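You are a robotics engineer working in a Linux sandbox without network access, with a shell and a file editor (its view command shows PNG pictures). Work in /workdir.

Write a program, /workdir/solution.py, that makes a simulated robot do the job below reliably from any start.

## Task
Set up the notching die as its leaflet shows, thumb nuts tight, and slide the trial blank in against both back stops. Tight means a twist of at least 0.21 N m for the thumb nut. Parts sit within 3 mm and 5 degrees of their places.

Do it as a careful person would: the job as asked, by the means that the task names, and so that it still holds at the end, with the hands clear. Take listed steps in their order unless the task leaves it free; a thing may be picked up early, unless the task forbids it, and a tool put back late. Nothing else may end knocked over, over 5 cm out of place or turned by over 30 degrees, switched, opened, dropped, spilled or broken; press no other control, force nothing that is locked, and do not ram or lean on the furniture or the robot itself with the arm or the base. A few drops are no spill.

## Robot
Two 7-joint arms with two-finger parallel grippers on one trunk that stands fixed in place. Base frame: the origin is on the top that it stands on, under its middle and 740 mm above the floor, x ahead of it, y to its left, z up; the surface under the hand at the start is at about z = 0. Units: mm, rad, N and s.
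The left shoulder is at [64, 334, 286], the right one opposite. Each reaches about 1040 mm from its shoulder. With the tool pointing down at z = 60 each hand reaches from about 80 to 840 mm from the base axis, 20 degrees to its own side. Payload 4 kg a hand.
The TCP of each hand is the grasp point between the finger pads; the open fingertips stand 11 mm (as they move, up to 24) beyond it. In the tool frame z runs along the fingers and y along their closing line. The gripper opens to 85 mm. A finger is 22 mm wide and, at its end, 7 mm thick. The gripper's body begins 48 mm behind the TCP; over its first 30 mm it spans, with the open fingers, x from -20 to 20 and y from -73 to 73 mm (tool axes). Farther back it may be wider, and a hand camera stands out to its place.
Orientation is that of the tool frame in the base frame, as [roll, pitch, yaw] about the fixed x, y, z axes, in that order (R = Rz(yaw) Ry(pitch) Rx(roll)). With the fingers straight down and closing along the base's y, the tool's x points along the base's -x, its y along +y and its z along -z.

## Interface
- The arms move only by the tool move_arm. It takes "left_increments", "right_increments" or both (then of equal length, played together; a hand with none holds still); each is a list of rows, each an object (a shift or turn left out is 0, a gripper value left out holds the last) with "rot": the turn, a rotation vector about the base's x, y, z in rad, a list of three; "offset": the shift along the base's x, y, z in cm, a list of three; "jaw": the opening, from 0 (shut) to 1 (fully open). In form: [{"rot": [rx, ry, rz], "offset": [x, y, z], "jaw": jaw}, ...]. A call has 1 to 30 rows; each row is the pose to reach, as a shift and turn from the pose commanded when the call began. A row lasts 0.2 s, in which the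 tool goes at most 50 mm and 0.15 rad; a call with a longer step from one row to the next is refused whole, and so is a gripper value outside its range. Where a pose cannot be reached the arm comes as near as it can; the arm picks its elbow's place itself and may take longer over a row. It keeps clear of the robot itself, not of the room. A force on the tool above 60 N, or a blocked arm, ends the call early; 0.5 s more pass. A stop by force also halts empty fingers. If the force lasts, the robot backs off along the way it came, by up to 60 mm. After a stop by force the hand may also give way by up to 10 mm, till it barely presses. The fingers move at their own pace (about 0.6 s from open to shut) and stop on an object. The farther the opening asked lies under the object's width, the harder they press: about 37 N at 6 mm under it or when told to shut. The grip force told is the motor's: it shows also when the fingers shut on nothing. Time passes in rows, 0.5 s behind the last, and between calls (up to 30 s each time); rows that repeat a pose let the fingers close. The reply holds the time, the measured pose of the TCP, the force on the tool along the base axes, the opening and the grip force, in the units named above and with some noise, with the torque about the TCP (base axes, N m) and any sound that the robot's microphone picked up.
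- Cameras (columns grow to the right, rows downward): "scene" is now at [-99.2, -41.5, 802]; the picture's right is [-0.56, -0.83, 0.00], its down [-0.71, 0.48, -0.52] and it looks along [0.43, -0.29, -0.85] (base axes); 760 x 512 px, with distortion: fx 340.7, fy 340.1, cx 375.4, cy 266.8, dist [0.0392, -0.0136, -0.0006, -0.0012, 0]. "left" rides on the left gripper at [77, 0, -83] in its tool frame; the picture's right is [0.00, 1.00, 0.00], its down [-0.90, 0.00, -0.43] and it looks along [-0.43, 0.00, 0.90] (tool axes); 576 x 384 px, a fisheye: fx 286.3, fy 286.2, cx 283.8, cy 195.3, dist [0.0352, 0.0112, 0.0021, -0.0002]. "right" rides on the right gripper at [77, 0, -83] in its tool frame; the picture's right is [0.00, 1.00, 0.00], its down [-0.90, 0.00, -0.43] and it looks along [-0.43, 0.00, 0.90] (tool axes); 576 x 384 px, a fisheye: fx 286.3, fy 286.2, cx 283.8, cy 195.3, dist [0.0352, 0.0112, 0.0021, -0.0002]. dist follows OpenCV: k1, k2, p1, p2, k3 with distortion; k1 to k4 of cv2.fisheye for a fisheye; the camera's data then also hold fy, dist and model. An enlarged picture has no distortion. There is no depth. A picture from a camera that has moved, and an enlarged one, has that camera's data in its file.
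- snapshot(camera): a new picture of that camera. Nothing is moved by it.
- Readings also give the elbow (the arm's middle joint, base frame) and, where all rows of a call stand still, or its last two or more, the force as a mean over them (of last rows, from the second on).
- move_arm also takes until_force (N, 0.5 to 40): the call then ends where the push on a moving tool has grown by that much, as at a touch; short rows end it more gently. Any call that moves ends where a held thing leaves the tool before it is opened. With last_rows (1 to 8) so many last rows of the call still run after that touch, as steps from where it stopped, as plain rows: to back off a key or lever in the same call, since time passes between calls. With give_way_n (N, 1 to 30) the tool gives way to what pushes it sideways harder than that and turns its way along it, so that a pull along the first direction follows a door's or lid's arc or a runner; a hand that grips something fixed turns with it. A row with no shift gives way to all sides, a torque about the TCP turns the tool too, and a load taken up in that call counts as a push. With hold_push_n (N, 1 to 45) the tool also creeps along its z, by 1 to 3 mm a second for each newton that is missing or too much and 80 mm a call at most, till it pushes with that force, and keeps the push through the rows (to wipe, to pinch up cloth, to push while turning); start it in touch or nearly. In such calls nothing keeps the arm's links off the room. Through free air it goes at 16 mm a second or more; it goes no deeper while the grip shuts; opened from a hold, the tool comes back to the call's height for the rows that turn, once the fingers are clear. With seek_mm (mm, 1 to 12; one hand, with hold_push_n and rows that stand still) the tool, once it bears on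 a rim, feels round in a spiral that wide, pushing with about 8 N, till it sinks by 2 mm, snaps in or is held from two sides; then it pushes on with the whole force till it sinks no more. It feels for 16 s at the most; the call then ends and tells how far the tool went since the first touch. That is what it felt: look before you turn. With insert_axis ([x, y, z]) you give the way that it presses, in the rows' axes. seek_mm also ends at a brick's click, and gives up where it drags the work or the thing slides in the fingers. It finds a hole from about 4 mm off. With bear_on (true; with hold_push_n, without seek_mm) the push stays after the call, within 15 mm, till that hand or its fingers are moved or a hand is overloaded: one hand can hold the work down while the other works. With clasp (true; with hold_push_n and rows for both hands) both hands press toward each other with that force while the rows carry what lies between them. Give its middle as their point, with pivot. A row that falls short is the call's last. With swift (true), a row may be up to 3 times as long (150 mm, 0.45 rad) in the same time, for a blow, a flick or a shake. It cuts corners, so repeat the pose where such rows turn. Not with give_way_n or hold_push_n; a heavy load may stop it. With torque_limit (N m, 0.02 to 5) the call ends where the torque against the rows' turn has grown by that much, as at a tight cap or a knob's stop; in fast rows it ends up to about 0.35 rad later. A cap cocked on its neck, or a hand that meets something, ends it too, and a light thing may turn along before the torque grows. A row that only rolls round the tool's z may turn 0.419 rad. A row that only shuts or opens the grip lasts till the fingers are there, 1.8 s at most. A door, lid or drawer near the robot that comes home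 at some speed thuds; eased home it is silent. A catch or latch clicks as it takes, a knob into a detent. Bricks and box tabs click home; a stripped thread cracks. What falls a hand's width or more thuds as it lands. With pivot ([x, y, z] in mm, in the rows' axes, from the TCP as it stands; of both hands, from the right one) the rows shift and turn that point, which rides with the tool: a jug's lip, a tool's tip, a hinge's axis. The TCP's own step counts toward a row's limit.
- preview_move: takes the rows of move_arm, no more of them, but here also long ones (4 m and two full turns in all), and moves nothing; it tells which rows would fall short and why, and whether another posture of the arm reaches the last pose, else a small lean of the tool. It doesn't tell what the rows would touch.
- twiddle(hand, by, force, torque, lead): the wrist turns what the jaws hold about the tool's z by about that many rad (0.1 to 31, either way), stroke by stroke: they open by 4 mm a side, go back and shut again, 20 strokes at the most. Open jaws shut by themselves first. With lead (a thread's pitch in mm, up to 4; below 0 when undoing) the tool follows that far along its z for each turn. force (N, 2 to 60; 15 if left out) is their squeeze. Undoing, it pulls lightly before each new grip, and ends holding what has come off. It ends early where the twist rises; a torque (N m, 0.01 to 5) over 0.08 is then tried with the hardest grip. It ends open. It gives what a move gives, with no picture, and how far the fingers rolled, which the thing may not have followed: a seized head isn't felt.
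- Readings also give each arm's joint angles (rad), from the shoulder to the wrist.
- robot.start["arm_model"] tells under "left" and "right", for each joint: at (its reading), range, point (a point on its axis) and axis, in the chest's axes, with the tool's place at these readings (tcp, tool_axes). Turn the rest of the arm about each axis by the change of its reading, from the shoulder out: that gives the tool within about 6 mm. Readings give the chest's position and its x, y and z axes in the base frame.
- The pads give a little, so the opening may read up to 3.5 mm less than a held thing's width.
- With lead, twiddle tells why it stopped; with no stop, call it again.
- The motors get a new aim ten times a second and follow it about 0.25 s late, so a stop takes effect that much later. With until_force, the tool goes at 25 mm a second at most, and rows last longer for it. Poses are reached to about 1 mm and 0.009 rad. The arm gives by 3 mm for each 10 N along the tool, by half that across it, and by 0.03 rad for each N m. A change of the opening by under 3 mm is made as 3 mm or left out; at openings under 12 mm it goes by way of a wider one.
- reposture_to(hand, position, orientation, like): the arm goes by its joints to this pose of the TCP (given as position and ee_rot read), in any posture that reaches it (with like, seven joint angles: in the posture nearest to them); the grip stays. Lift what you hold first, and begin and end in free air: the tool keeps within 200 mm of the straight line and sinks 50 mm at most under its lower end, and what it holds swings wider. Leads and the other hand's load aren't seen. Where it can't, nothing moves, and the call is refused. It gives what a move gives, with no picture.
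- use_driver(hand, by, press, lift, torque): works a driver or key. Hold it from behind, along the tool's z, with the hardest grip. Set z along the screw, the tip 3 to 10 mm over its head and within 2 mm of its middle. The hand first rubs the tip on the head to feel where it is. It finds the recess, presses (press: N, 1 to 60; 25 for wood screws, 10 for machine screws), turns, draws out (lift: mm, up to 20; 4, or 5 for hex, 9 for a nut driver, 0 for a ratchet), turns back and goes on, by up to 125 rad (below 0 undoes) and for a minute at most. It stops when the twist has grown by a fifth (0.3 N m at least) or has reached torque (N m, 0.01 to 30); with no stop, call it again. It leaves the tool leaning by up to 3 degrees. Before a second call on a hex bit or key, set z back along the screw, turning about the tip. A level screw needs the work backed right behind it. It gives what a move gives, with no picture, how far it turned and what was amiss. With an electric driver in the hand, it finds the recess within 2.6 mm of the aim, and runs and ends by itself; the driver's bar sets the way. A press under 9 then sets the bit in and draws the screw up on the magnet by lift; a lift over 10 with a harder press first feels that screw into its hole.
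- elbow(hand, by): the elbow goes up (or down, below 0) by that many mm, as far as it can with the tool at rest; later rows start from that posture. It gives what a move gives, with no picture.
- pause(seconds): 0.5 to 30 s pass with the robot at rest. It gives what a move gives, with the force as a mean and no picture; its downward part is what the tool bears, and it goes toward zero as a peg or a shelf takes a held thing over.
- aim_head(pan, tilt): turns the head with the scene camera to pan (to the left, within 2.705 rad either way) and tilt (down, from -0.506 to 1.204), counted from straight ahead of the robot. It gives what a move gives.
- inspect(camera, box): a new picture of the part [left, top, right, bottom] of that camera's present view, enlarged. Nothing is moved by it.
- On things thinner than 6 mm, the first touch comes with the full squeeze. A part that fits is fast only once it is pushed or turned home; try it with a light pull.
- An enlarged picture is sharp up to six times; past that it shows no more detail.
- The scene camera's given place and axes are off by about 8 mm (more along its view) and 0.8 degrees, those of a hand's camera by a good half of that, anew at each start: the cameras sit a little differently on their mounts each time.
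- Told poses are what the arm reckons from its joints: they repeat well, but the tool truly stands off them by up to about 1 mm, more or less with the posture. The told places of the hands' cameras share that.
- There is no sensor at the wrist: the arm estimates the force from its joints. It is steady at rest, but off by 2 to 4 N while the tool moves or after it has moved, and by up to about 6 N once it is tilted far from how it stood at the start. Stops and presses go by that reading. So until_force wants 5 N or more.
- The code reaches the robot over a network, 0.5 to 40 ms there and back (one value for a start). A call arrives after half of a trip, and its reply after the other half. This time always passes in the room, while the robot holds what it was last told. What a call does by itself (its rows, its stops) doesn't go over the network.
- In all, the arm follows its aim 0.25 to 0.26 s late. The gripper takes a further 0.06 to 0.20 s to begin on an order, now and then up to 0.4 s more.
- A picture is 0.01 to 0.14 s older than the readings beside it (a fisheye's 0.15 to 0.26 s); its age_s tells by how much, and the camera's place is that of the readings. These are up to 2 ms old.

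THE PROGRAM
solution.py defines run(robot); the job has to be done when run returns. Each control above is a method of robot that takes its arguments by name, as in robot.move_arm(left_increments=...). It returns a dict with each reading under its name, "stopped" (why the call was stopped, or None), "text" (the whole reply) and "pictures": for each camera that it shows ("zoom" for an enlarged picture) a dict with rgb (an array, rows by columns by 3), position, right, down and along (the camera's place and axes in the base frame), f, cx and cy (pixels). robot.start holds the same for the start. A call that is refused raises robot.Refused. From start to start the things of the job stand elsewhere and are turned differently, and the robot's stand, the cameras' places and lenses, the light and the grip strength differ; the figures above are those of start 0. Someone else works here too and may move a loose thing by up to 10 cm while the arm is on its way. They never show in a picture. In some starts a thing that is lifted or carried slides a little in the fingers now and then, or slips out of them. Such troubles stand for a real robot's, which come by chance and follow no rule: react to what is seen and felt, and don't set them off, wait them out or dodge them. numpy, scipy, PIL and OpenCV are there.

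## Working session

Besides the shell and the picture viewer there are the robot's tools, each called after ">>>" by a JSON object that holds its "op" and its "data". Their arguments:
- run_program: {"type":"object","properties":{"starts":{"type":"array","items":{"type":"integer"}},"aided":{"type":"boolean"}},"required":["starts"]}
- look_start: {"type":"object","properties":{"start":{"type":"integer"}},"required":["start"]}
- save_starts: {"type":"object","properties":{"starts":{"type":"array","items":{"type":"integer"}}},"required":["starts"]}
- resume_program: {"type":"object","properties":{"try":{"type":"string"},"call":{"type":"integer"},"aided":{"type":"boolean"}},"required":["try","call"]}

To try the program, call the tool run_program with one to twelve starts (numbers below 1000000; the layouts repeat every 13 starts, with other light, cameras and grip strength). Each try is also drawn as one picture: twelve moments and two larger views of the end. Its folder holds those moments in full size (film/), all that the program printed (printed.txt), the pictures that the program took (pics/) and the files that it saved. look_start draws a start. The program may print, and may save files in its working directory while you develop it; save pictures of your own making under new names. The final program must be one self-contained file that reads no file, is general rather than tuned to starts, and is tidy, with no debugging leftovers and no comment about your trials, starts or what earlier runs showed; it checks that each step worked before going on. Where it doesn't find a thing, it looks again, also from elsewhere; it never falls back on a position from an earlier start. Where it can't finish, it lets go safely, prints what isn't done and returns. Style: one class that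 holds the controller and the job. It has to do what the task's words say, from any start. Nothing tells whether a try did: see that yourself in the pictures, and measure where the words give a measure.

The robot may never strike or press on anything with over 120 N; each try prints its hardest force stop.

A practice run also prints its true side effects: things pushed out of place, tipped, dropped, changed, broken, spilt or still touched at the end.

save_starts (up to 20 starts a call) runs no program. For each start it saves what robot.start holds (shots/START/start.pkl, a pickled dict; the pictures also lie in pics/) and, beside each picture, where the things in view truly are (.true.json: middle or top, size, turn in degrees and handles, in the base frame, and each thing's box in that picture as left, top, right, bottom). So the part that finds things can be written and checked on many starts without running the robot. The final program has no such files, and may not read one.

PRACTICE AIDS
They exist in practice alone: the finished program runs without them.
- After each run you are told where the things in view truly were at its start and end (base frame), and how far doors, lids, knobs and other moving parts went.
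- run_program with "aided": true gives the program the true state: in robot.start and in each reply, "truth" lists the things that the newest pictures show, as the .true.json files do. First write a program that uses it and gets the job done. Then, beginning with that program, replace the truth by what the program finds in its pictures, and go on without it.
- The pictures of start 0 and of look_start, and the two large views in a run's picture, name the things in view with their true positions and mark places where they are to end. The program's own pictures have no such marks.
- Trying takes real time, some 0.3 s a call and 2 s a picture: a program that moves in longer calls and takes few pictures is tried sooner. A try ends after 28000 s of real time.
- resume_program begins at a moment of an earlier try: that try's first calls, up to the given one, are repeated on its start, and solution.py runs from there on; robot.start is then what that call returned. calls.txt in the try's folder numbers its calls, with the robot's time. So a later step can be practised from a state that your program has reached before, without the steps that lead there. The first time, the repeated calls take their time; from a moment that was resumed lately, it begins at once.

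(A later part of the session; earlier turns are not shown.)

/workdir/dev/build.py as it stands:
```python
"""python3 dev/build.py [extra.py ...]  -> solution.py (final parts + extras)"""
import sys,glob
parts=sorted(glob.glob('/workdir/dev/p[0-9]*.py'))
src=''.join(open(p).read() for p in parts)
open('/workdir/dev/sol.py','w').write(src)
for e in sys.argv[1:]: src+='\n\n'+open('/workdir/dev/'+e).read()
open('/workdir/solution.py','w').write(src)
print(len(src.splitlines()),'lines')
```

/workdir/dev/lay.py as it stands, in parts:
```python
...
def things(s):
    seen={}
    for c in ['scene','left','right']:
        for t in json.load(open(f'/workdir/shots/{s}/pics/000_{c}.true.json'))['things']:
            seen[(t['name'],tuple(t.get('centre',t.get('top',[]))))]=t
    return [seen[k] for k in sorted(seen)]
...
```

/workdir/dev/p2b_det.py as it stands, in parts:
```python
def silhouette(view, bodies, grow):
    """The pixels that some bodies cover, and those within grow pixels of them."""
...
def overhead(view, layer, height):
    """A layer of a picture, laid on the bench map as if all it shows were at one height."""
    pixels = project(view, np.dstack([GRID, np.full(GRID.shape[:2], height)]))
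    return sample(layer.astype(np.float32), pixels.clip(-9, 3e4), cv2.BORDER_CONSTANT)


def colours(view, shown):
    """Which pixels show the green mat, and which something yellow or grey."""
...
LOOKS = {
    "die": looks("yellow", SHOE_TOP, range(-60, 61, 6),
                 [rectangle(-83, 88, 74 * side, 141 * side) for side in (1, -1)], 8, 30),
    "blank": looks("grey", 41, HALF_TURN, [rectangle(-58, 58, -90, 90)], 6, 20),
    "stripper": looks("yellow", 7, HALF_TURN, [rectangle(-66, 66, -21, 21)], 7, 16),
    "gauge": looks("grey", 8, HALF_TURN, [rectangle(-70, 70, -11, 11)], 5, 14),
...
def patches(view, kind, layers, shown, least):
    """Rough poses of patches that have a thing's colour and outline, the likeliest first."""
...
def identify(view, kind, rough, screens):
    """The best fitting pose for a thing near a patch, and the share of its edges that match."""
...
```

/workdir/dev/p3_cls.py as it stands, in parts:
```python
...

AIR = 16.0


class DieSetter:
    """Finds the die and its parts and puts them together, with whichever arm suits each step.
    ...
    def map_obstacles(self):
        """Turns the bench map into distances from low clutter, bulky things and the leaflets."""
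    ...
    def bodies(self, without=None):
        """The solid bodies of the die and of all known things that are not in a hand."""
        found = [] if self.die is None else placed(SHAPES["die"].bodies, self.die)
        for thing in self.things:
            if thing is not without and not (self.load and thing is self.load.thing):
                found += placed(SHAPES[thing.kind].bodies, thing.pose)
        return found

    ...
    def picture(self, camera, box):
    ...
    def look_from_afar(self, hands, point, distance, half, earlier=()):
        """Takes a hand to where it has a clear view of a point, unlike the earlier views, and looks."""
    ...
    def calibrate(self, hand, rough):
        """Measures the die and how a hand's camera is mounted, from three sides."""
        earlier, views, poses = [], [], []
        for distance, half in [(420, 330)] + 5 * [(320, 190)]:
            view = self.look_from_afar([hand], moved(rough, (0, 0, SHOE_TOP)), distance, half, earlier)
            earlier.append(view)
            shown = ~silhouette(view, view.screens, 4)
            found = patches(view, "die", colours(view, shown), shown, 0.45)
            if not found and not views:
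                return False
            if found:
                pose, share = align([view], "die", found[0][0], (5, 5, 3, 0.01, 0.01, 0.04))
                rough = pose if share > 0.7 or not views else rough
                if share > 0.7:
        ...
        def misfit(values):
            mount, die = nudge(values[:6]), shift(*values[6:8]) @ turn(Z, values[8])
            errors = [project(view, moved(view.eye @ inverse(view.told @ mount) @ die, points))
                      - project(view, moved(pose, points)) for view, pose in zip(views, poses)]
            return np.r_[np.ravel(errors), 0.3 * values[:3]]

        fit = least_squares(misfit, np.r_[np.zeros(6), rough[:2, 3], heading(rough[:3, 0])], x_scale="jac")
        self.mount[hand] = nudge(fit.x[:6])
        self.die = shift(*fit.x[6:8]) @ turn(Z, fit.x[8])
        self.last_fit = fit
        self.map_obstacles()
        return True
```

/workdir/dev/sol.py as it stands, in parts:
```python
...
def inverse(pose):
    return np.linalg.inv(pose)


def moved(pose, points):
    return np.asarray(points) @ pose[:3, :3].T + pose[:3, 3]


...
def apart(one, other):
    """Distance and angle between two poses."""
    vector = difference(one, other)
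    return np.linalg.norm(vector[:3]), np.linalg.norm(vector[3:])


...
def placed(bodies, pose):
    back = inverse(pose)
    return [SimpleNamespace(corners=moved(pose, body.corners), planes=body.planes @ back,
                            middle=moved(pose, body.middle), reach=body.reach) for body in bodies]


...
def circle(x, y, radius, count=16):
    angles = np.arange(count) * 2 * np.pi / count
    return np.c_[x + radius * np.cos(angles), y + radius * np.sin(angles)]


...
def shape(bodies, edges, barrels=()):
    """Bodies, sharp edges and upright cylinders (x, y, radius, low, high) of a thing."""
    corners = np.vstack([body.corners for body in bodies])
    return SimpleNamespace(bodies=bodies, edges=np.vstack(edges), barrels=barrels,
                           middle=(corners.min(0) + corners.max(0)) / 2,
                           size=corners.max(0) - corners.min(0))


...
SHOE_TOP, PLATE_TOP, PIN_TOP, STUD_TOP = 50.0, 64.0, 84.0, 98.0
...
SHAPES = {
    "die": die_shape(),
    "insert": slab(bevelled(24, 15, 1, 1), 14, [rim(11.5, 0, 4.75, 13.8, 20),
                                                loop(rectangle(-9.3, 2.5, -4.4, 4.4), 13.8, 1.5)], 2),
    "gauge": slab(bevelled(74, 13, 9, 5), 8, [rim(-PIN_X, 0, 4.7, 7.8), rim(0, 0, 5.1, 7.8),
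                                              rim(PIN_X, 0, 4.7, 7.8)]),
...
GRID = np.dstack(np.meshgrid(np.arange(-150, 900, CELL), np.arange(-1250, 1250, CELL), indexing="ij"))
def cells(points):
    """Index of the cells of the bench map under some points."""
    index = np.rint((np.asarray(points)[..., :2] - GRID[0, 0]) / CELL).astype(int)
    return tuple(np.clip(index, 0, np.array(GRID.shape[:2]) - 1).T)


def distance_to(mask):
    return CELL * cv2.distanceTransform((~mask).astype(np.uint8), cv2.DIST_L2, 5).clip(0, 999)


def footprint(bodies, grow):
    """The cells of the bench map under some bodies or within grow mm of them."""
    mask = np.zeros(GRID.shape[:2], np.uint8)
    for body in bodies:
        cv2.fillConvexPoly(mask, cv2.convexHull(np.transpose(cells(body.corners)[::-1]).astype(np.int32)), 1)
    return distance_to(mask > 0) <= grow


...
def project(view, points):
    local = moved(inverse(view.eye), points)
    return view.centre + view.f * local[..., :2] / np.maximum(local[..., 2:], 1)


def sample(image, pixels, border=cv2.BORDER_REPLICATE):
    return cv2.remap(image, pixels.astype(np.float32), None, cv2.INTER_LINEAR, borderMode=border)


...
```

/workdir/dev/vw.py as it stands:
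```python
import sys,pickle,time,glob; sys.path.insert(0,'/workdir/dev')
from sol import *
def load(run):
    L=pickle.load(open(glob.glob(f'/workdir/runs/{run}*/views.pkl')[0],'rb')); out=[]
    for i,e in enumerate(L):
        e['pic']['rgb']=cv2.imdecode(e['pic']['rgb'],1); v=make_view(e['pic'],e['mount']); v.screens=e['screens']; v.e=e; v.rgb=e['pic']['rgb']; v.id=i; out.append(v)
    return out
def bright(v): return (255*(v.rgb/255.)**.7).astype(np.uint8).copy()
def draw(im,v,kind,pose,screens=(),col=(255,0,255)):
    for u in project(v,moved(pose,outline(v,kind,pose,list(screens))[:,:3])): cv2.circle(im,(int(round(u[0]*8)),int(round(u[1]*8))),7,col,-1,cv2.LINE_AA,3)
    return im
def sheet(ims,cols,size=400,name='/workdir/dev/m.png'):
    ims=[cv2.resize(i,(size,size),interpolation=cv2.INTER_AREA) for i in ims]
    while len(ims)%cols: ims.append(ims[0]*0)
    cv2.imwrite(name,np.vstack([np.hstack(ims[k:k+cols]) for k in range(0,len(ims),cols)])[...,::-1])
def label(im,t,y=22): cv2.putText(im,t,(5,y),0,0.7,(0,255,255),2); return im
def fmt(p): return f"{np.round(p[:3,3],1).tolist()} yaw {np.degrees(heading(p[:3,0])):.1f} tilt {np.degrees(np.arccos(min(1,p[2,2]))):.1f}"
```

>>> {"op": "run_program", "data": {"starts": [39,40,41,43,44,46,48,50,51], "aided": true}}

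```text
start 39: the program ran to its end; ended at 59 s after 33 calls; force stops 0; side effects: none; picture: runs/009_start39/film.png
truly, at the start (base frame, mm): die insert middle [57.0, -241.0, 7.0], turned -126.0 degrees; die insert middle [145.0, -406.0, 7.0], turned 179.0 degrees; die insert middle [198.0, -974.0, 7.0], turned 176.0 degrees; die insert middle [438.0, -870.0, 7.0], turned -43.0 degrees; back stop middle [286.0, -801.0, 15.0], turned 131.0 degrees; side gauge middle [554.0, -100.0, 4.0], turned 147.0 degrees; stripper bar middle [520.0, -261.0, 5.0], turned -90.0 degrees; side gauge middle [160.0, -742.0, 4.0], turned -83.0 degrees; stripper bar middle [351.0, -764.0, 5.0], turned 0.0 degrees; trial blank middle [322.0, -246.0, 40.0], turned -115.0 degrees; thumb nut middle [170.0, -623.0, 8.0], turned 99.0 degrees; thumb nut middle [453.0, -697.0, 8.0], turned -48.0 degrees; hairpin strap middle [439.0, -45.0, 6.0], turned -90.0 degrees; clamping leaflet middle [597.0, 220.0, 133.0], turned -90.0 degrees; hairpin strap middle [371.0, -45.0, 6.0], turned -90.0 degrees; clamp washer middle [301.0, -18.0, 15.0], turned -90.0 degrees
truly, at the end (base frame, mm): die insert middle [57.0, -241.0, 7.0], turned -126.0 degrees; die insert middle [145.0, -406.0, 7.0], turned 179.0 degrees; die insert middle [198.0, -974.0, 7.0], turned 176.0 degrees; die insert middle [438.0, -870.0, 7.0], turned -43.0 degrees; back stop middle [286.0, -801.0, 15.0], turned 131.0 degrees; side gauge middle [554.0, -100.0, 4.0], turned 147.0 degrees; stripper bar middle [520.0, -261.0, 5.0], turned -90.0 degrees; back stop middle [468.0, -963.0, 15.0], turned -60.0 degrees; side gauge middle [160.0, -742.0, 4.0], turned -83.0 degrees; stripper bar middle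 [351.0, -764.0, 5.0], turned 0.0 degrees; trial blank middle [322.0, -246.0, 40.0], turned -115.0 degrees; thumb nut middle [170.0, -623.0, 8.0], turned 99.0 degrees; thumb nut middle [453.0, -697.0, 8.0], turned -48.0 degrees; piercing die middle [256.0, 495.0, 15.0], turned -90.0 degrees
die [331.2, -529.4, 0.0] yaw 0.5 tilt 0.0 mount [-2.1  1.   7.1  1.2 -2.3 -4.3] rms 0.12
clock 58.9

start 40: the program ran to its end; ended at 60 s after 34 calls; force stops 0; side effects: none; picture: runs/009_start40/film.png
truly, at the start (base frame, mm): die insert middle [159.0, 205.0, 7.0], turned -98.0 degrees; die insert middle [292.0, 548.0, 7.0], turned 17.0 degrees; die insert middle [442.0, -167.0, 7.0], turned 43.0 degrees; die insert middle [430.0, 4.0, 7.0], turned 39.0 degrees; back stop middle [173.0, -43.0, 15.0], turned 85.0 degrees; side gauge middle [565.0, 535.0, 4.0], turned 167.0 degrees; stripper bar middle [423.0, 421.0, 5.0], turned 32.0 degrees; back stop middle [149.0, -210.0, 15.0], turned -100.0 degrees; side gauge middle [89.0, -142.0, 4.0], turned 74.0 degrees; stripper bar middle [182.0, 56.0, 5.0], turned 25.0 degrees; trial blank middle [253.0, 426.0, 40.0], turned -98.0 degrees; thumb nut middle [329.0, -45.0, 8.0], turned 106.0 degrees; thumb nut middle [276.0, -72.0, 8.0], turned 81.0 degrees; die leaflet middle [603.0, 150.0, 133.0], turned -87.0 degrees; stop holder middle [291.0, -165.0, 9.0], turned -90.0 degrees; blank stand middle [268.0, 424.0, 20.0], turned -98.0 degrees
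truly, at the end (base frame, mm): die insert middle [159.0, 205.0, 7.0], turned -98.0 degrees; die insert middle [292.0, 548.0, 7.0], turned 17.0 degrees; die insert middle [442.0, -167.0, 7.0], turned 43.0 degrees; die insert middle [430.0, 4.0, 7.0], turned 39.0 degrees; back stop middle [173.0, -43.0, 15.0], turned 85.0 degrees; side gauge middle [565.0, 535.0, 4.0], turned 167.0 degrees; stripper bar middle [423.0, 421.0, 5.0], turned 32.0 degrees; back stop middle [149.0, -210.0, 15.0], turned -100.0 degrees; side gauge middle [89.0, -142.0, 4.0], turned 74.0 degrees; stripper bar middle [182.0, 56.0, 5.0], turned 25.0 degrees; trial blank middle [253.0, 426.0, 40.0], turned -98.0 degrees; thumb nut middle [329.0, -45.0, 8.0], turned 106.0 degrees; thumb nut middle [276.0, -72.0, 8.0], turned 81.0 degrees; folded work shirt middle [250.0, -602.0, 29.0], turned -89.0 degrees; folded work shirt middle [257.0, -599.0, 9.0], turned -91.0 degrees
die [330.6, 170.6, 0.0] yaw 0.6 tilt 0.0 mount [-1.7 -1.5 -1.6  5.3  5.8 -9.7] rms 0.11
clock 59.5

start 41: the program ran to its end; ended at 58 s after 32 calls; force stops 0; side effects: none; picture: runs/009_start41/film.png
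truly, at the start (base frame, mm): die insert middle [119.0, 211.0, 7.0], turned 142.0 degrees; die insert middle [167.0, 393.0, 7.0], turned 81.0 degrees; die insert middle [72.0, -125.0, 7.0], turned -156.0 degrees; die insert middle [149.0, 14.0, 7.0], turned 39.0 degrees; back stop middle [237.0, -31.0, 15.0], turned -13.0 degrees; side gauge middle [622.0, 481.0, 4.0], turned 39.0 degrees; stripper bar middle [473.0, 426.0, 5.0], turned -12.0 degrees; back stop middle [376.0, -252.0, 15.0], turned 27.0 degrees; side gauge middle [460.0, -168.0, 4.0], turned 101.0 degrees; stripper bar middle [362.0, -49.0, 5.0], turned 1.0 degrees; trial blank middle [284.0, 467.0, 40.0], turned -60.0 degrees; thumb nut middle [482.0, -53.0, 8.0], turned -48.0 degrees; thumb nut middle [190.0, -54.0, 8.0], turned 88.0 degrees; blank stand middle [297.0, 474.0, 20.0], turned -60.0 degrees; stop holder middle [291.0, -165.0, 9.0], turned -90.0 degrees; die leaflet middle [627.0, 166.0, 133.0], turned -91.0 degrees
truly, at the end (base frame, mm): die insert middle [119.0, 211.0, 7.0], turned 142.0 degrees; die insert middle [167.0, 393.0, 7.0], turned 81.0 degrees; die insert middle [72.0, -125.0, 7.0], turned -156.0 degrees; die insert middle [149.0, 14.0, 7.0], turned 39.0 degrees; back stop middle [237.0, -31.0, 15.0], turned -13.0 degrees; side gauge middle [622.0, 481.0, 4.0], turned 39.0 degrees; stripper bar middle [473.0, 426.0, 5.0], turned -12.0 degrees; back stop middle [376.0, -252.0, 15.0], turned 27.0 degrees; side gauge middle [460.0, -168.0, 4.0], turned 101.0 degrees; stripper bar middle [362.0, -49.0, 5.0], turned 1.0 degrees; trial blank middle [284.0, 467.0, 40.0], turned -60.0 degrees; thumb nut middle [482.0, -53.0, 8.0], turned -48.0 degrees; thumb nut middle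 [190.0, -54.0, 8.0], turned 88.0 degrees; folded work shirt middle [250.0, -602.0, 29.0], turned -89.0 degrees; folded work shirt middle [257.0, -599.0, 9.0], turned -91.0 degrees
die [331.3, 170.2, 0.0] yaw 3.5 tilt 0.0 mount [ -3.5  -2.3   3.3   2.   25.  -46.5] rms 0.1
clock 57.9

start 43: the program ran to its end; ended at 56 s after 32 calls; force stops 0; side effects: none; picture: runs/009_start43/film.png
truly, at the start (base frame, mm): die insert middle [232.0, 566.0, 7.0], turned 68.0 degrees; die insert middle [158.0, 300.0, 7.0], turned 177.0 degrees; die insert middle [199.0, 362.0, 7.0], turned -22.0 degrees; die insert middle [187.0, -96.0, 7.0], turned 82.0 degrees; back stop middle [243.0, 20.0, 15.0], turned -31.0 degrees; side gauge middle [617.0, 502.0, 4.0], turned 170.0 degrees; stripper bar middle [450.0, 360.0, 5.0], turned -146.0 degrees; back stop middle [236.0, -205.0, 15.0], turned 24.0 degrees; side gauge middle [105.0, 40.0, 4.0], turned -179.0 degrees; stripper bar middle [389.0, -93.0, 5.0], turned -155.0 degrees; trial blank middle [289.0, 446.0, 40.0], turned -101.0 degrees; thumb nut middle [231.0, 123.0, 8.0], turned -6.0 degrees; thumb nut middle [194.0, -6.0, 8.0], turned 37.0 degrees; hairpin strap middle [439.0, 655.0, 6.0], turned -90.0 degrees; hairpin strap middle [371.0, 655.0, 6.0], turned -90.0 degrees; clamp washer middle [301.0, 628.0, 15.0], turned -90.0 degrees
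truly, at the end (base frame, mm): die insert middle [232.0, 566.0, 7.0], turned 68.0 degrees; die insert middle [158.0, 300.0, 7.0], turned 177.0 degrees; die insert middle [199.0, 362.0, 7.0], turned -22.0 degrees; die insert middle [187.0, -96.0, 7.0], turned 82.0 degrees; back stop middle [243.0, 20.0, 15.0], turned -31.0 degrees; side gauge middle [617.0, 502.0, 4.0], turned 170.0 degrees; stripper bar middle [450.0, 360.0, 5.0], turned -146.0 degrees; back stop middle [236.0, -205.0, 15.0], turned 24.0 degrees; side gauge middle [105.0, 40.0, 4.0], turned -179.0 degrees; stripper bar middle [389.0, -93.0, 5.0], turned -155.0 degrees; trial blank middle [289.0, 446.0, 40.0], turned -101.0 degrees; thumb nut middle [231.0, 123.0, 8.0], turned -6.0 degrees; thumb nut middle [194.0, -6.0, 8.0], turned 37.0 degrees; folded work shirt middle [250.0, -602.0, 29.0], turned -89.0 degrees; folded work shirt middle [257.0, -599.0, 9.0], turned -91.0 degrees
die [330.6, 170.8, 0.0] yaw 0.4 tilt 0.0 mount [ -0.9   2.  -11.9   2.6   0.2  -7.3] rms 0.19
clock 56.4

start 44: the program ran to its end; ended at 58 s after 32 calls; force stops 0; side effects: none; picture: runs/009_start44/film.png
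truly, at the start (base frame, mm): die insert middle [214.0, -504.0, 7.0], turned 0.0 degrees; die insert middle [403.0, -148.0, 7.0], turned 4.0 degrees; die insert middle [194.0, -429.0, 7.0], turned -161.0 degrees; die insert middle [186.0, -639.0, 7.0], turned 142.0 degrees; back stop middle [212.0, -742.0, 15.0], turned -39.0 degrees; side gauge middle [636.0, -250.0, 4.0], turned 36.0 degrees; stripper bar middle [197.0, -306.0, 5.0], turned 92.0 degrees; back stop middle [104.0, -900.0, 15.0], turned -130.0 degrees; side gauge middle [461.0, -870.0, 4.0], turned -105.0 degrees; stripper bar middle [73.0, -753.0, 5.0], turned 69.0 degrees; trial blank middle [341.0, -251.0, 40.0], turned -95.0 degrees; thumb nut middle [272.0, -704.0, 8.0], turned 75.0 degrees; thumb nut middle [256.0, -767.0, 8.0], turned 71.0 degrees; hairpin strap middle [439.0, -45.0, 6.0], turned -90.0 degrees; hairpin strap middle [371.0, -45.0, 6.0], turned -90.0 degrees; clamp washer middle [301.0, -72.0, 15.0], turned -90.0 degrees
truly, at the end (base frame, mm): die insert middle [214.0, -504.0, 7.0], turned 0.0 degrees; die insert middle [403.0, -148.0, 7.0], turned 4.0 degrees; die insert middle [194.0, -429.0, 7.0], turned -161.0 degrees; die insert middle [186.0, -639.0, 7.0], turned 142.0 degrees; back stop middle [212.0, -742.0, 15.0], turned -39.0 degrees; side gauge middle [636.0, -250.0, 4.0], turned 36.0 degrees; stripper bar middle [197.0, -306.0, 5.0], turned 92.0 degrees; back stop middle [104.0, -900.0, 15.0], turned -130.0 degrees; side gauge middle [461.0, -870.0, 4.0], turned -105.0 degrees; stripper bar middle [73.0, -753.0, 5.0], turned 69.0 degrees; trial blank middle [341.0, -251.0, 40.0], turned -95.0 degrees; thumb nut middle [272.0, -704.0, 8.0], turned 75.0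 degrees; thumb nut middle [256.0, -767.0, 8.0], turned 71.0 degrees; piercing die middle [256.0, 495.0, 15.0], turned -90.0 degrees
die [330.8, -529.3, 0.0] yaw 0.1 tilt 0.0 mount [-1.2 -0.9 -4.3  0.7 -4.5  0.2] rms 0.09
clock 57.6

start 46: the program ran to its end; ended at 60 s after 33 calls; force stops 0; side effects: none; picture: runs/009_start46/film.png
truly, at the start (base frame, mm): die insert middle [219.0, -514.0, 7.0], turned 58.0 degrees; die insert middle [49.0, -441.0, 7.0], turned -150.0 degrees; die insert middle [195.0, -626.0, 7.0], turned 74.0 degrees; die insert middle [149.0, -454.0, 7.0], turned 43.0 degrees; back stop middle [223.0, -787.0, 7.0], turned 97.0 degrees; side gauge middle [438.0, -156.0, 4.0], turned 81.0 degrees; stripper bar middle [535.0, -252.0, 5.0], turned 111.0 degrees; back stop middle [80.0, -822.0, 15.0], turned -4.0 degrees; stripper bar middle [459.0, -622.0, 5.0], turned -166.0 degrees; trial blank middle [250.0, -241.0, 40.0], turned -64.0 degrees; thumb nut middle [442.0, -746.0, 8.0], turned 52.0 degrees; thumb nut middle [242.0, -717.0, 8.0], turned -126.0 degrees; hairpin strap middle [439.0, -45.0, 6.0], turned -90.0 degrees; hairpin strap middle [371.0, -45.0, 6.0], turned -90.0 degrees; clamping leaflet middle [597.0, 220.0, 133.0], turned -90.0 degrees; clamp washer middle [301.0, -72.0, 15.0], turned -90.0 degrees
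truly, at the end (base frame, mm): die insert middle [219.0, -514.0, 7.0], turned 58.0 degrees; die insert middle [49.0, -441.0, 7.0], turned -150.0 degrees; die insert middle [195.0, -626.0, 7.0], turned 74.0 degrees; die insert middle [149.0, -454.0, 7.0], turned 43.0 degrees; back stop middle [223.0, -787.0, 7.0], turned 97.0 degrees; side gauge middle [438.0, -156.0, 4.0], turned 81.0 degrees; stripper bar middle [535.0, -252.0, 5.0], turned 111.0 degrees; back stop middle [80.0, -822.0, 15.0], turned -4.0 degrees; side gauge middle [379.0, -969.0, 4.0], turned -158.0 degrees; stripper bar middle [459.0, -622.0, 5.0], turned -166.0 degrees; trial blank middle [250.0, -241.0, 40.0], turned -64.0 degrees; thumb nut middle [442.0, -746.0, 8.0], turned 52.0 degrees; thumb nut middle [242.0, -717.0, 8.0], turned -126.0 degrees; piercing die middle [256.0, 495.0, 15.0], turned -90.0 degrees; blank stand middle [264.0, -234.0, 20.0], turned -64.0 degrees
die [330.7, -529.2, 0.0] yaw -0.0 tilt 0.0 mount [ 1.2  4.5  0.3 -3.1 -1.6  2.5] rms 0.09
clock 59.6

start 48: the program ran to its end; ended at 54 s after 32 calls; force stops 0; side effects: none; picture: runs/009_start48/film.png
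truly, at the start (base frame, mm): die insert middle [175.0, 347.0, 7.0], turned 125.0 degrees; die insert middle [130.0, 503.0, 7.0], turned 115.0 degrees; die insert middle [124.0, 151.0, 7.0], turned 97.0 degrees; die insert middle [208.0, -248.0, 7.0], turned 133.0 degrees; back stop middle [192.0, -91.0, 15.0], turned -151.0 degrees; side gauge middle [551.0, 563.0, 4.0], turned 162.0 degrees; stripper bar middle [453.0, 443.0, 5.0], turned 15.0 degrees; back stop middle [410.0, -262.0, 15.0], turned 51.0 degrees; side gauge middle [489.0, 174.0, 4.0], turned 10.0 degrees; stripper bar middle [434.0, -103.0, 5.0], turned 14.0 degrees; trial blank middle [327.0, 454.0, 40.0], turned -100.0 degrees; thumb nut middle [153.0, 31.0, 8.0], turned -158.0 degrees; thumb nut middle [304.0, -58.0, 8.0], turned 88.0 degrees; blank stand middle [342.0, 452.0, 20.0], turned -100.0 degrees; hairpin strap middle [439.0, 655.0, 6.0], turned -90.0 degrees; hairpin strap middle [371.0, 655.0, 6.0], turned -90.0 degrees
truly, at the end (base frame, mm): die insert middle [175.0, 347.0, 7.0], turned 125.0 degrees; die insert middle [130.0, 503.0, 7.0], turned 115.0 degrees; die insert middle [124.0, 151.0, 7.0], turned 97.0 degrees; die insert middle [208.0, -248.0, 7.0], turned 133.0 degrees; back stop middle [192.0, -91.0, 15.0], turned -151.0 degrees; side gauge middle [551.0, 563.0, 4.0], turned 162.0 degrees; stripper bar middle [453.0, 443.0, 5.0], turned 15.0 degrees; back stop middle [410.0, -262.0, 15.0], turned 51.0 degrees; side gauge middle [489.0, 174.0, 4.0], turned 10.0 degrees; stripper bar middle [434.0, -103.0, 5.0], turned 14.0 degrees; trial blank middle [327.0, 454.0, 40.0], turned -100.0 degrees; thumb nut middle [153.0, 31.0, 8.0], turned -158.0 degrees; thumb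 nut middle [304.0, -58.0, 8.0], turned 88.0 degrees; folded work shirt middle [250.0, -602.0, 29.0], turned -89.0 degrees; folded work shirt middle [257.0, -599.0, 9.0], turned -91.0 degrees
die [331.8, 170.6, 0.0] yaw 0.2 tilt 0.0 mount [ 2.5  1.2 -1.4  0.8  4.7 -2. ] rms 0.12
clock 53.8

start 50: the program ran to its end; ended at 54 s after 32 calls; force stops 0; side effects: none; picture: runs/009_start50/film.png
truly, at the start (base frame, mm): die insert middle [460.0, -266.0, 7.0], turned 138.0 degrees; die insert middle [232.0, -48.0, 7.0], turned -6.0 degrees; die insert middle [216.0, -355.0, 7.0], turned -134.0 degrees; die insert middle [195.0, -646.0, 7.0], turned 43.0 degrees; back stop middle [225.0, -777.0, 20.0], turned -59.0 degrees; side gauge middle [599.0, -141.0, 4.0], turned 54.0 degrees; stripper bar middle [362.0, -141.0, 5.0], turned -3.0 degrees; back stop middle [317.0, -873.0, 15.0], turned 104.0 degrees; side gauge middle [421.0, -814.0, 4.0], turned 6.0 degrees; stripper bar middle [449.0, -475.0, 5.0], turned 17.0 degrees; trial blank middle [223.0, -192.0, 40.0], turned -126.0 degrees; thumb nut middle [357.0, -707.0, 8.0], turned 104.0 degrees; thumb nut middle [421.0, -600.0, 8.0], turned 101.0 degrees; hairpin strap middle [439.0, 55.0, 6.0], turned -90.0 degrees; hairpin strap middle [371.0, 55.0, 6.0], turned -90.0 degrees; stop holder middle [237.0, -796.0, 9.0], turned -59.0 degrees
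truly, at the end (base frame, mm): die insert middle [460.0, -266.0, 7.0], turned 138.0 degrees; die insert middle [232.0, -48.0, 7.0], turned -6.0 degrees; die insert middle [216.0, -355.0, 7.0], turned -134.0 degrees; die insert middle [195.0, -646.0, 7.0], turned 43.0 degrees; side gauge middle [599.0, -141.0, 4.0], turned 54.0 degrees; stripper bar middle [362.0, -141.0, 5.0], turned -3.0 degrees; back stop middle [317.0, -873.0, 15.0], turned 104.0 degrees; side gauge middle [421.0, -814.0, 4.0], turned 6.0 degrees; stripper bar middle [449.0, -475.0, 5.0], turned 17.0 degrees; trial blank middle [223.0, -192.0, 40.0], turned -126.0 degrees; thumb nut middle [357.0, -707.0, 8.0], turned 104.0 degrees; thumb nut middle [421.0, -600.0, 8.0], turned 101.0 degrees; piercing die middle [256.0, 595.0, 15.0], turned -90.0 degrees
die [330.3, -429.4, 0.0] yaw 1.4 tilt 0.0 mount [ -4.9  -3.3   5.1  -5.7   8.3 -22.2] rms 0.32
clock 53.9

start 51: the program ran to its end; ended at 60 s after 34 calls; force stops 0; side effects: none; picture: runs/009_start51/film.png
truly, at the start (base frame, mm): die insert middle [214.0, 189.0, 7.0], turned -19.0 degrees; die insert middle [119.0, 228.0, 7.0], turned -177.0 degrees; die insert middle [212.0, 71.0, 7.0], turned 111.0 degrees; die insert middle [265.0, -255.0, 7.0], turned 18.0 degrees; back stop middle [172.0, -141.0, 20.0], turned -107.0 degrees; side gauge middle [469.0, 462.0, 4.0], turned -143.0 degrees; stripper bar middle [327.0, 412.0, 5.0], turned -13.0 degrees; back stop middle [447.0, -199.0, 15.0], turned 41.0 degrees; side gauge middle [378.0, -246.0, 4.0], turned 171.0 degrees; stripper bar middle [303.0, -47.0, 5.0], turned 90.0 degrees; trial blank middle [202.0, 452.0, 40.0], turned -77.0 degrees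; thumb nut middle [432.0, -48.0, 8.0], turned -137.0 degrees; thumb nut middle [407.0, -135.0, 8.0], turned 166.0 degrees; die leaflet middle [621.0, 97.0, 133.0], turned -90.0 degrees; stop holder middle [166.0, -162.0, 9.0], turned -107.0 degrees; blank stand middle [217.0, 456.0, 20.0], turned -77.0 degrees
truly, at the end (base frame, mm): die insert middle [214.0, 189.0, 7.0], turned -19.0 degrees; die insert middle [119.0, 228.0, 7.0], turned -177.0 degrees; die insert middle [212.0, 71.0, 7.0], turned 111.0 degrees; die insert middle [265.0, -255.0, 7.0], turned 18.0 degrees; back stop middle [172.0, -141.0, 20.0], turned -107.0 degrees; side gauge middle [469.0, 462.0, 4.0], turned -143.0 degrees; stripper bar middle [327.0, 412.0, 5.0], turned -13.0 degrees; back stop middle [447.0, -199.0, 15.0], turned 41.0 degrees; side gauge middle [378.0, -246.0, 4.0], turned 171.0 degrees; stripper bar middle [303.0, -47.0, 5.0], turned 90.0 degrees; trial blank middle [202.0, 452.0, 40.0], turned -77.0 degrees; thumb nut middle [432.0, -48.0, 8.0], turned -137.0 degrees; thumb nut middle [407.0, -135.0, 8.0], turned 166.0 degrees; folded work shirt middle [250.0, -602.0, 29.0], turned -89.0 degrees; folded work shirt middle [257.0, -599.0, 9.0], turned -91.0 degrees; blank stand middle [217.0, 456.0, 20.0], turned -77.0 degrees
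die [332.2, 170.7, 0.0] yaw 0.7 tilt 0.0 mount [-2.7 -1.1  2.4  2.8  5.5 -5.8] rms 0.14
clock 59.8
```

```bash
cd /workdir && python3 - <<'E'
s=open('dev/p3_cls.py').read()
s=s.replace('''        for distance, half in [(420, 330)] + 5 * [(320, 190)]:
            view = self.look_from_afar([hand], moved(rough, (0, 0, SHOE_TOP)), distance, half, earlier)
''','''        for side in (0, 1, -1, 0, 1, -1):
            distance, half = (310, 240) if side else (420, 330)
            view = self.look_from_afar([hand], moved(rough, (0, 95 * side, SHOE_TOP)), distance, half, earlier)
''')
s=s.replace("return np.r_[np.ravel(errors), 0.3 * values[:3]]","return np.r_[np.ravel(errors) * 3 / np.sqrt(len(points)), values[:6] / MOUNT_ERROR]")
s=s.replace('''        self.last_fit = fit
        self.map_obstacles()
        return True
''','''        self.last_fit = fit
        for view in views:
            view.eye = view.told @ self.mount[hand]
            self.take_in(view)
        return True

    def take_in(self, view):
        """Brings the list of loose things and the bench map up to date with a picture."""
        fixed = placed(SHAPES["die"].bodies, self.die)
        for thing in self.things:
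            if not thing.loose:
                fixed += placed(SHAPES[thing.kind].bodies, thing.pose)
        shown = ~silhouette(view, view.screens, 4) & ~silhouette(view, fixed, 2)
        if shown.mean() < 0.05:
            return
        layers = colours(view, shown)
        seen = overhead(view, shown, 0) > 0.99
        mat = seen & (overhead(view, layers["mat"], 0) > 0.5)
        mat = distance_to(distance_to(~mat) > 5) <= 5
        for thing in [thing for thing in self.things if thing.loose and thing.kind != "stand"]:
            under = cells(moved(thing.pose, SHAPES[thing.kind].middle + 0.6 * (
                SHAPES[thing.kind].edges[:, :3] - SHAPES[thing.kind].middle)))
            if (seen & (distance_to(~mat) > 3))[under].mean() > 0.8:
                self.forget(thing)
        for kind, pose, share in sightings(view, layers, shown, fixed):
            self.note(kind, pose, share, apart(view.eye, pose)[0])
        explained = overhead(view, silhouette(view, self.bodies(), 5), 0) > 0
        strange = seen & ~mat & ~explained
        self.mat |= mat
        self.stuff |= distance_to(distance_to(~strange) > 3) <= 3
        self.stuff &= ~self.mat & ~footprint(self.bodies(), 4)
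        self.map_obstacles()

    def forget(self, thing):
        self.things = [other for other in self.things if other is not thing]

    def note(self, kind, pose, share, distance):
        """Lists a sighted thing, unless something at its place was seen better before."""
        doubt = distance / share ** 2
        if abs(pose[1, 3] - self.die[1, 3]) > 620:
            return
        rivals = [thing for thing in self.things if thing.loose and overlap(thing.kind, thing.pose, kind, pose)]
        for thing in rivals:
            unmoved = np.linalg.norm(centre(thing.kind, thing.pose) - centre(kind, pose)) < 12
            if thing.doubt < doubt and (unmoved or thing.kind != kind):
                return
        same = next((thing for thing in rivals if thing.kind == kind), None)
        for thing in rivals:
            if thing is not same:
                self.forget(thing)
        if same is None:
            self.things.append(SimpleNamespace(kind=kind, pose=pose, doubt=doubt, loose=True))
        else:
            same.pose, same.doubt = pose, doubt
''')
s=s.replace("AIR = 16.0\n","AIR = 16.0\nMOUNT_ERROR = np.array([4, 4, 7, 0.007, 0.007, 0.007])\n")
open('dev/p3_cls.py','w').write(s)
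s=open('dev/p2b_det.py').read()
s+='''

def centre(kind, pose):
    return moved(pose, SHAPES[kind].middle)


def overlap(kind, pose, other_kind, other_pose):
    """Whether two sightings claim the same place on the bench."""
    def within(kind, pose, point):
        local = moved(inverse(pose), point) - SHAPES[kind].middle
        return (abs(local) < SHAPES[kind].size / 2 + (5, 5, 15)).all()

    return (within(kind, pose, centre(other_kind, other_pose))
            or within(other_kind, other_pose, centre(kind, pose)))


def sightings(view, layers, shown, screens):
    """The loose parts that a picture shows: kind, pose and share of matching edges."""
    found = []
    for kind in list(LOOKS)[1:]:
        for rough, fullness in patches(view, kind, layers, shown, 0.55):
            pose, share = identify(view, kind, rough, screens)
            around = project(view, centre(kind, pose) * (1, 1, 0) + np.c_[
                circle(0, 0, SHAPES[kind].size.max() / 2 + 15, 24), np.zeros(24)])
            on_mat = sample((layers["mat"] & shown).astype(np.float32), around[None], cv2.BORDER_CONSTANT).mean()
            if DEBUG is not None: DEBUG.append((kind, pose, share, fullness, on_mat))
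            if share > 0.6 and on_mat > 0.2:
                found.append((share + fullness, kind, pose, share))
    kept = []
    for _, kind, pose, share in sorted(found, key=lambda sighting: -sighting[0]):
        if not any(overlap(kind, pose, *other[:2]) for other in kept):
            kept.append((kind, pose, share))
    return kept
DEBUG=None
'''
open('dev/p2b_det.py','w').write(s)
E
python3 dev/build.py dbg.py x1.py
cat > dev/truth.py <<'E'
import json,numpy as np
NAMES={'die insert':'insert','back stop':'stop','side gauge':'gauge','stripper bar':'stripper','thumb nut':'nut','trial blank':'blank'}
def layout(n):
    out={}
    for s in range(n%13,33,13):
        for c in ['scene','left','right']:
            for t in json.load(open(f'/workdir/shots/{s}/pics/000_{c}.true.json'))['things']:
                if not any(o['name']==t['name'] and np.linalg.norm(np.subtract(o['centre'],t['centre']))<4 for o in out.values()): out[len(out)]=t
    return list(out.values())
E
cat > dev/t9.py <<'E'
import sys; sys.path.insert(0,'dev')
from vw import *
import sol
from truth import *
class R: pass
T=[];F=[];maps=[]
for run in sys.argv[1:]:
    n=int(run.split('start')[1]); V=load(run); r=R(); r.start=pickle.load(open(f'shots/{n%13}/start.pkl','rb')); d=DieSetter(r); d.die=V[-1].e['die']
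    tr=[(NAMES[t['name']],np.array(t['centre']),t) for t in layout(n) if t['name'] in NAMES]
    t0=time.time()
    for v in V[1:]:
        v.eye=v.told@V[-1].e['mount']; sol.DEBUG=[]; d.take_in(v)
        for k,p,s,f,m in sol.DEBUG:
            ok=any(k==a and np.linalg.norm(centre(k,p)[:2]-c[:2])<12 for a,c,_ in tr)
            (T if ok else F).append((k,s,f,m,run,v.id,p[:2,3].round()))
    miss=[(a,c.tolist()) for a,c,_ in tr if not any(t.kind==a and np.linalg.norm(centre(a,t.pose)[:2]-c[:2])<12 for t in d.things)]
    extra=[(t.kind,t.pose[:2,3].round().tolist(),round(t.doubt)) for t in d.things if not any(t.kind==a and np.linalg.norm(centre(a,t.pose)[:2]-c[:2])<12 for a,c,_ in tr)]
    print(run,'miss',miss,'extra',extra,'wall',d.wall,'t',round(time.time()-t0,1))
    im=np.zeros(GRID.shape[:2]+(3,),np.uint8); im[d.mat]=(60,110,60); im[d.barriers[1][0]<=0]=(0,0,120); im[d.barriers[2][0]<=0]=(150,0,150); im[d.stuff]+=np.uint8((100,60,0)); im[footprint(d.bodies(),0)]=255
    c=cells(d.die[:3,3])[1]; maps.append(np.pad(im,((0,0),(400,400),(0,0)))[::-1,c+400-330:c+400+330][:,::-1])
for k in list(LOOKS)[1:]:
    a=np.array([x[1:4] for x in T if x[0]==k]); print(k,len(a),'true share/full/mat p5,p50',np.percentile(a,[5,50],axis=0).round(2).T.tolist())
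    print('   false',[(round(x[1],2),round(x[2],2),round(x[3],2)) for x in sorted(F,key=lambda x:-x[1]) if x[0]==k and x[3]>.2][:8])
while len(maps)%3: maps.append(maps[0]*0)
cv2.imwrite('dev/m.png',cv2.resize(np.vstack([np.hstack(maps[k:k+3]) for k in range(0,len(maps),3)]),None,fx=.7,fy=.7,interpolation=cv2.INTER_AREA)[...,::-1])
E
python3 dev/t9.py 008_start3 008_start8 009_start39 009_start40 009_start43 009_start46 009_start48 009_start50 009_start51 2>&1 | sed 's/np.float[0-9]*//g'
```

```text
1020 lines
008_start3 miss [] extra [('stop', [184.0, -66.0], 532), ('stop', [181.0, -126.0], 614), ('nut', [250.0, -66.0], 701), ('nut', [250.0, -121.0], 703), ('stop', [503.0, -424.0], 985), ('stop', [472.0, -633.0], 1659), ('stop', [480.0, -739.0], 1405), ('stop', [257.0, -884.0], 1354), ('stop', [529.0, -717.0], 990), ('stop', [571.0, -586.0], 627), ('stop', [591.0, -541.0], 763), ('stop', [668.0, -616.0], 1205), ('nut', [489.0, -604.0], 1224), ('stop', [493.0, -565.0], 914), ('stop', [502.0, -444.0], 959)] wall 882.0 t 60.3
008_start8 miss [] extra [('nut', [307.0, 629.0], 745), ('nut', [309.0, 683.0], 904), ('stop', [249.0, 607.0], 1114), ('nut', [373.0, 597.0], 1371), ('stop', [544.0, 55.0], 814), ('stop', [536.0, 131.0], 826), ('insert', [558.0, -27.0], 1044), ('stop', [681.0, 163.0], 918), ('stop', [245.0, 681.0], 717), ('stop', [557.0, 274.0], 812), ('insert', [438.0, 620.0], 1137)] wall 882.0 t 55.0
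009_start39 miss [('insert', [198.0, -974.0, 7.0])] extra [('blank', [570.0, 18.0], 899), ('nut', [365.0, -101.0], 1175), ('gauge', [506.0, 75.0], 1761), ('stop', [535.0, -641.0], 718), ('stop', [564.0, -733.0], 806), ('stop', [549.0, -540.0], 909), ('insert', [216.0, -965.0], 1732), ('stop', [278.0, -1107.0], 1436), ('stop', [631.0, -701.0], 967), ('nut', [33.0, -1133.0], 2087), ('stop', [655.0, -546.0], 686), ('stop', [610.0, -579.0], 819), ('nut', [532.0, -594.0], 1208), ('stop', [545.0, -453.0], 849), ('stop', [225.0, -78.0], 683), ('stop', [227.0, -18.0], 807), ('nut', [298.0, -71.0], 1155), ('nut', [298.0, -17.0], 1353), ('blank', [562.0, -358.0], 1012)] wall 886.0 t 50.8
009_start40 miss [] extra [('stop', [512.0, 257.0], 1067), ('stop', [525.0, 117.0], 1022), ('stop', [528.0, -2.0], 822), ('stop', [529.0, 71.0], 1216), ('stop', [638.0, 221.0], 887), ('nut', [299.0, 626.0], 962), ('nut', [503.0, 722.0], 1916), ('nut', [531.0, -54.0], 1217), ('stop', [234.0, 624.0], 538), ('stop', [233.0, 676.0], 991), ('nut', [298.0, 680.0], 857), ('insert', [299.0, 780.0], 1098), ('insert', [421.0, 614.0], 1844)] wall 744.0 t 59.5
009_start43 miss [] extra [('stop', [548.0, 76.0], 935), ('stop', [568.0, 152.0], 892), ('stop', [528.0, -7.0], 1567), ('stop', [234.0, 681.0], 805), ('stop', [235.0, 623.0], 678), ('nut', [299.0, 684.0], 913), ('nut', [300.0, 629.0], 914), ('stop', [549.0, 300.0], 1014), ('gauge', [616.0, 723.0], 1501), ('insert', [301.0, 782.0], 1096)] wall 858.0 t 53.4
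009_start46 miss [] extra [('stop', [529.0, -755.0], 726), ('stop', [550.0, -534.0], 871), ('nut', [435.0, -103.0], 1544), ('stop', [257.0, -782.0], 772), ('stop', [527.0, -821.0], 1002), ('stop', [557.0, -664.0], 943), ('nut', [25.0, -1132.0], 1606), ('blank', [580.0, 55.0], 749), ('insert', [298.0, -82.0], 1235), ('gauge', [650.0, -466.0], 1450), ('insert', [724.0, -521.0], 1697), ('stop', [230.0, -81.0], 672), ('stop', [254.0, -7.0], 829), ('nut', [302.0, -20.0], 1293), ('insert', [551.0, -449.0], 1366)] wall 834.0 t 51.7
009_start48 miss [] extra [('stop', [527.0, -18.0], 1557), ('stop', [701.0, 244.0], 944), ('stop', [569.0, 278.0], 1226), ('nut', [510.0, 731.0], 1910), ('stop', [237.0, 705.0], 858), ('stop', [237.0, 617.0], 588), ('nut', [302.0, 627.0], 990), ('nut', [302.0, 681.0], 1080), ('insert', [432.0, 611.0], 1836)] wall 846.0 t 51.4
009_start50 miss [] extra [('stop', [236.0, 76.0], 776), ('stop', [235.0, 19.0], 591), ('stop', [540.0, -354.0], 1138), ('nut', [296.0, 87.0], 742), ('nut', [290.0, 28.0], 829), ('blank', [331.0, 184.0], 1497), ('gauge', [496.0, 181.0], 1834), ('stop', [544.0, -556.0], 746), ('stop', [547.0, -481.0], 774), ('stop', [203.0, -772.0], 661), ('insert', [552.0, -640.0], 896), ('stop', [648.0, -486.0], 782), ('stop', [222.0, 78.0], 1068), ('stop', [340.0, -173.0], 1338), ('insert', [365.0, 29.0], 1274)] wall 880.0 t 54.7
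009_start51 miss [] extra [('stop', [696.0, 64.0], 1097), ('nut', [428.0, 603.0], 1352), ('stop', [563.0, 208.0], 879), ('stop', [649.0, 36.0], 689), ('stop', [673.0, 72.0], 835), ('stop', [237.0, 622.0], 634), ('stop', [238.0, 680.0], 836), ('gauge', [509.0, 783.0], 1428), ('stop', [224.0, 680.0], 1048), ('nut', [298.0, 632.0], 890), ('nut', [297.0, 686.0], 967), ('stop', [286.0, 364.0], 1283)] wall 890.0 t 59.7
blank 29 true share/full/mat p5,p50 [[1.0, 1.0], [0.57, 0.76], [0.45, 0.67]]
   false [((0.98), 0.77, (0.75)), ((0.95), 0.56, (0.6)), ((0.88), 0.59, (0.62)), ((0.88), 0.79, (0.75)), ((0.87), 0.59, (0.46)), ((0.86), 0.66, (0.51)), ((0.83), 0.62, (0.48)), ((0.83), 0.55, (0.38))]
stripper 80 true share/full/mat p5,p50 [[0.97, 1.0], [0.6, 0.97], [0.35, 0.71]]
   false [((0.6), 0.56, (0.5)), ((0.59), 0.6, (0.5))]
gauge 51 true share/full/mat p5,p50 [[0.87, 0.99], [0.58, 0.95], [0.27, 0.71]]
   false [((0.7), 0.57, (0.59)), ((0.7), 0.61, (0.73)), ((0.68), 0.63, (0.73)), ((0.68), 0.62, (0.51)), ((0.67), 0.71, (0.58)), ((0.67), 0.56, (0.52)), ((0.66), 0.67, (0.62)), ((0.64), 0.68, (0.88))]
insert 150 true share/full/mat p5,p50 [[0.83, 0.98], [0.69, 0.91], [0.59, 0.96]]
   false [((0.74), 0.57, (0.87)), ((0.74), 0.77, (0.83)), ((0.74), 0.65, (0.67)), ((0.72), 0.55, (0.58)), ((0.72), 0.77, (0.83)), ((0.72), 0.76, (0.79)), ((0.72), 0.71, (0.82)), ((0.72), 0.58, (0.62))]
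nut 84 true share/full/mat p5,p50 [[0.79, 0.96], [0.66, 0.94], [0.68, 1.0]]
   false [((0.96), 0.75, (0.72)), ((0.94), 0.82, (0.47)), ((0.93), 0.62, (0.73)), ((0.91), 0.83, (0.68)), ((0.89), 0.78, (0.5)), ((0.88), 0.69, (0.46)), ((0.88), 0.85, (0.6)), ((0.86), 0.72, (0.79))]
stop 58 true share/full/mat p5,p50 [[0.79, 0.97], [0.87, 1.0], [0.7, 0.92]]
   false [((0.95), 0.95, (1.0)), ((0.94), 0.81, (1.0)), ((0.9), 0.96, (1.0)), ((0.9), 0.95, (0.23)), ((0.89), 0.64, (0.38)), ((0.89), 0.88, (1.0)), ((0.88), 0.96, (0.66)), ((0.88), 0.94, (0.2))]
```

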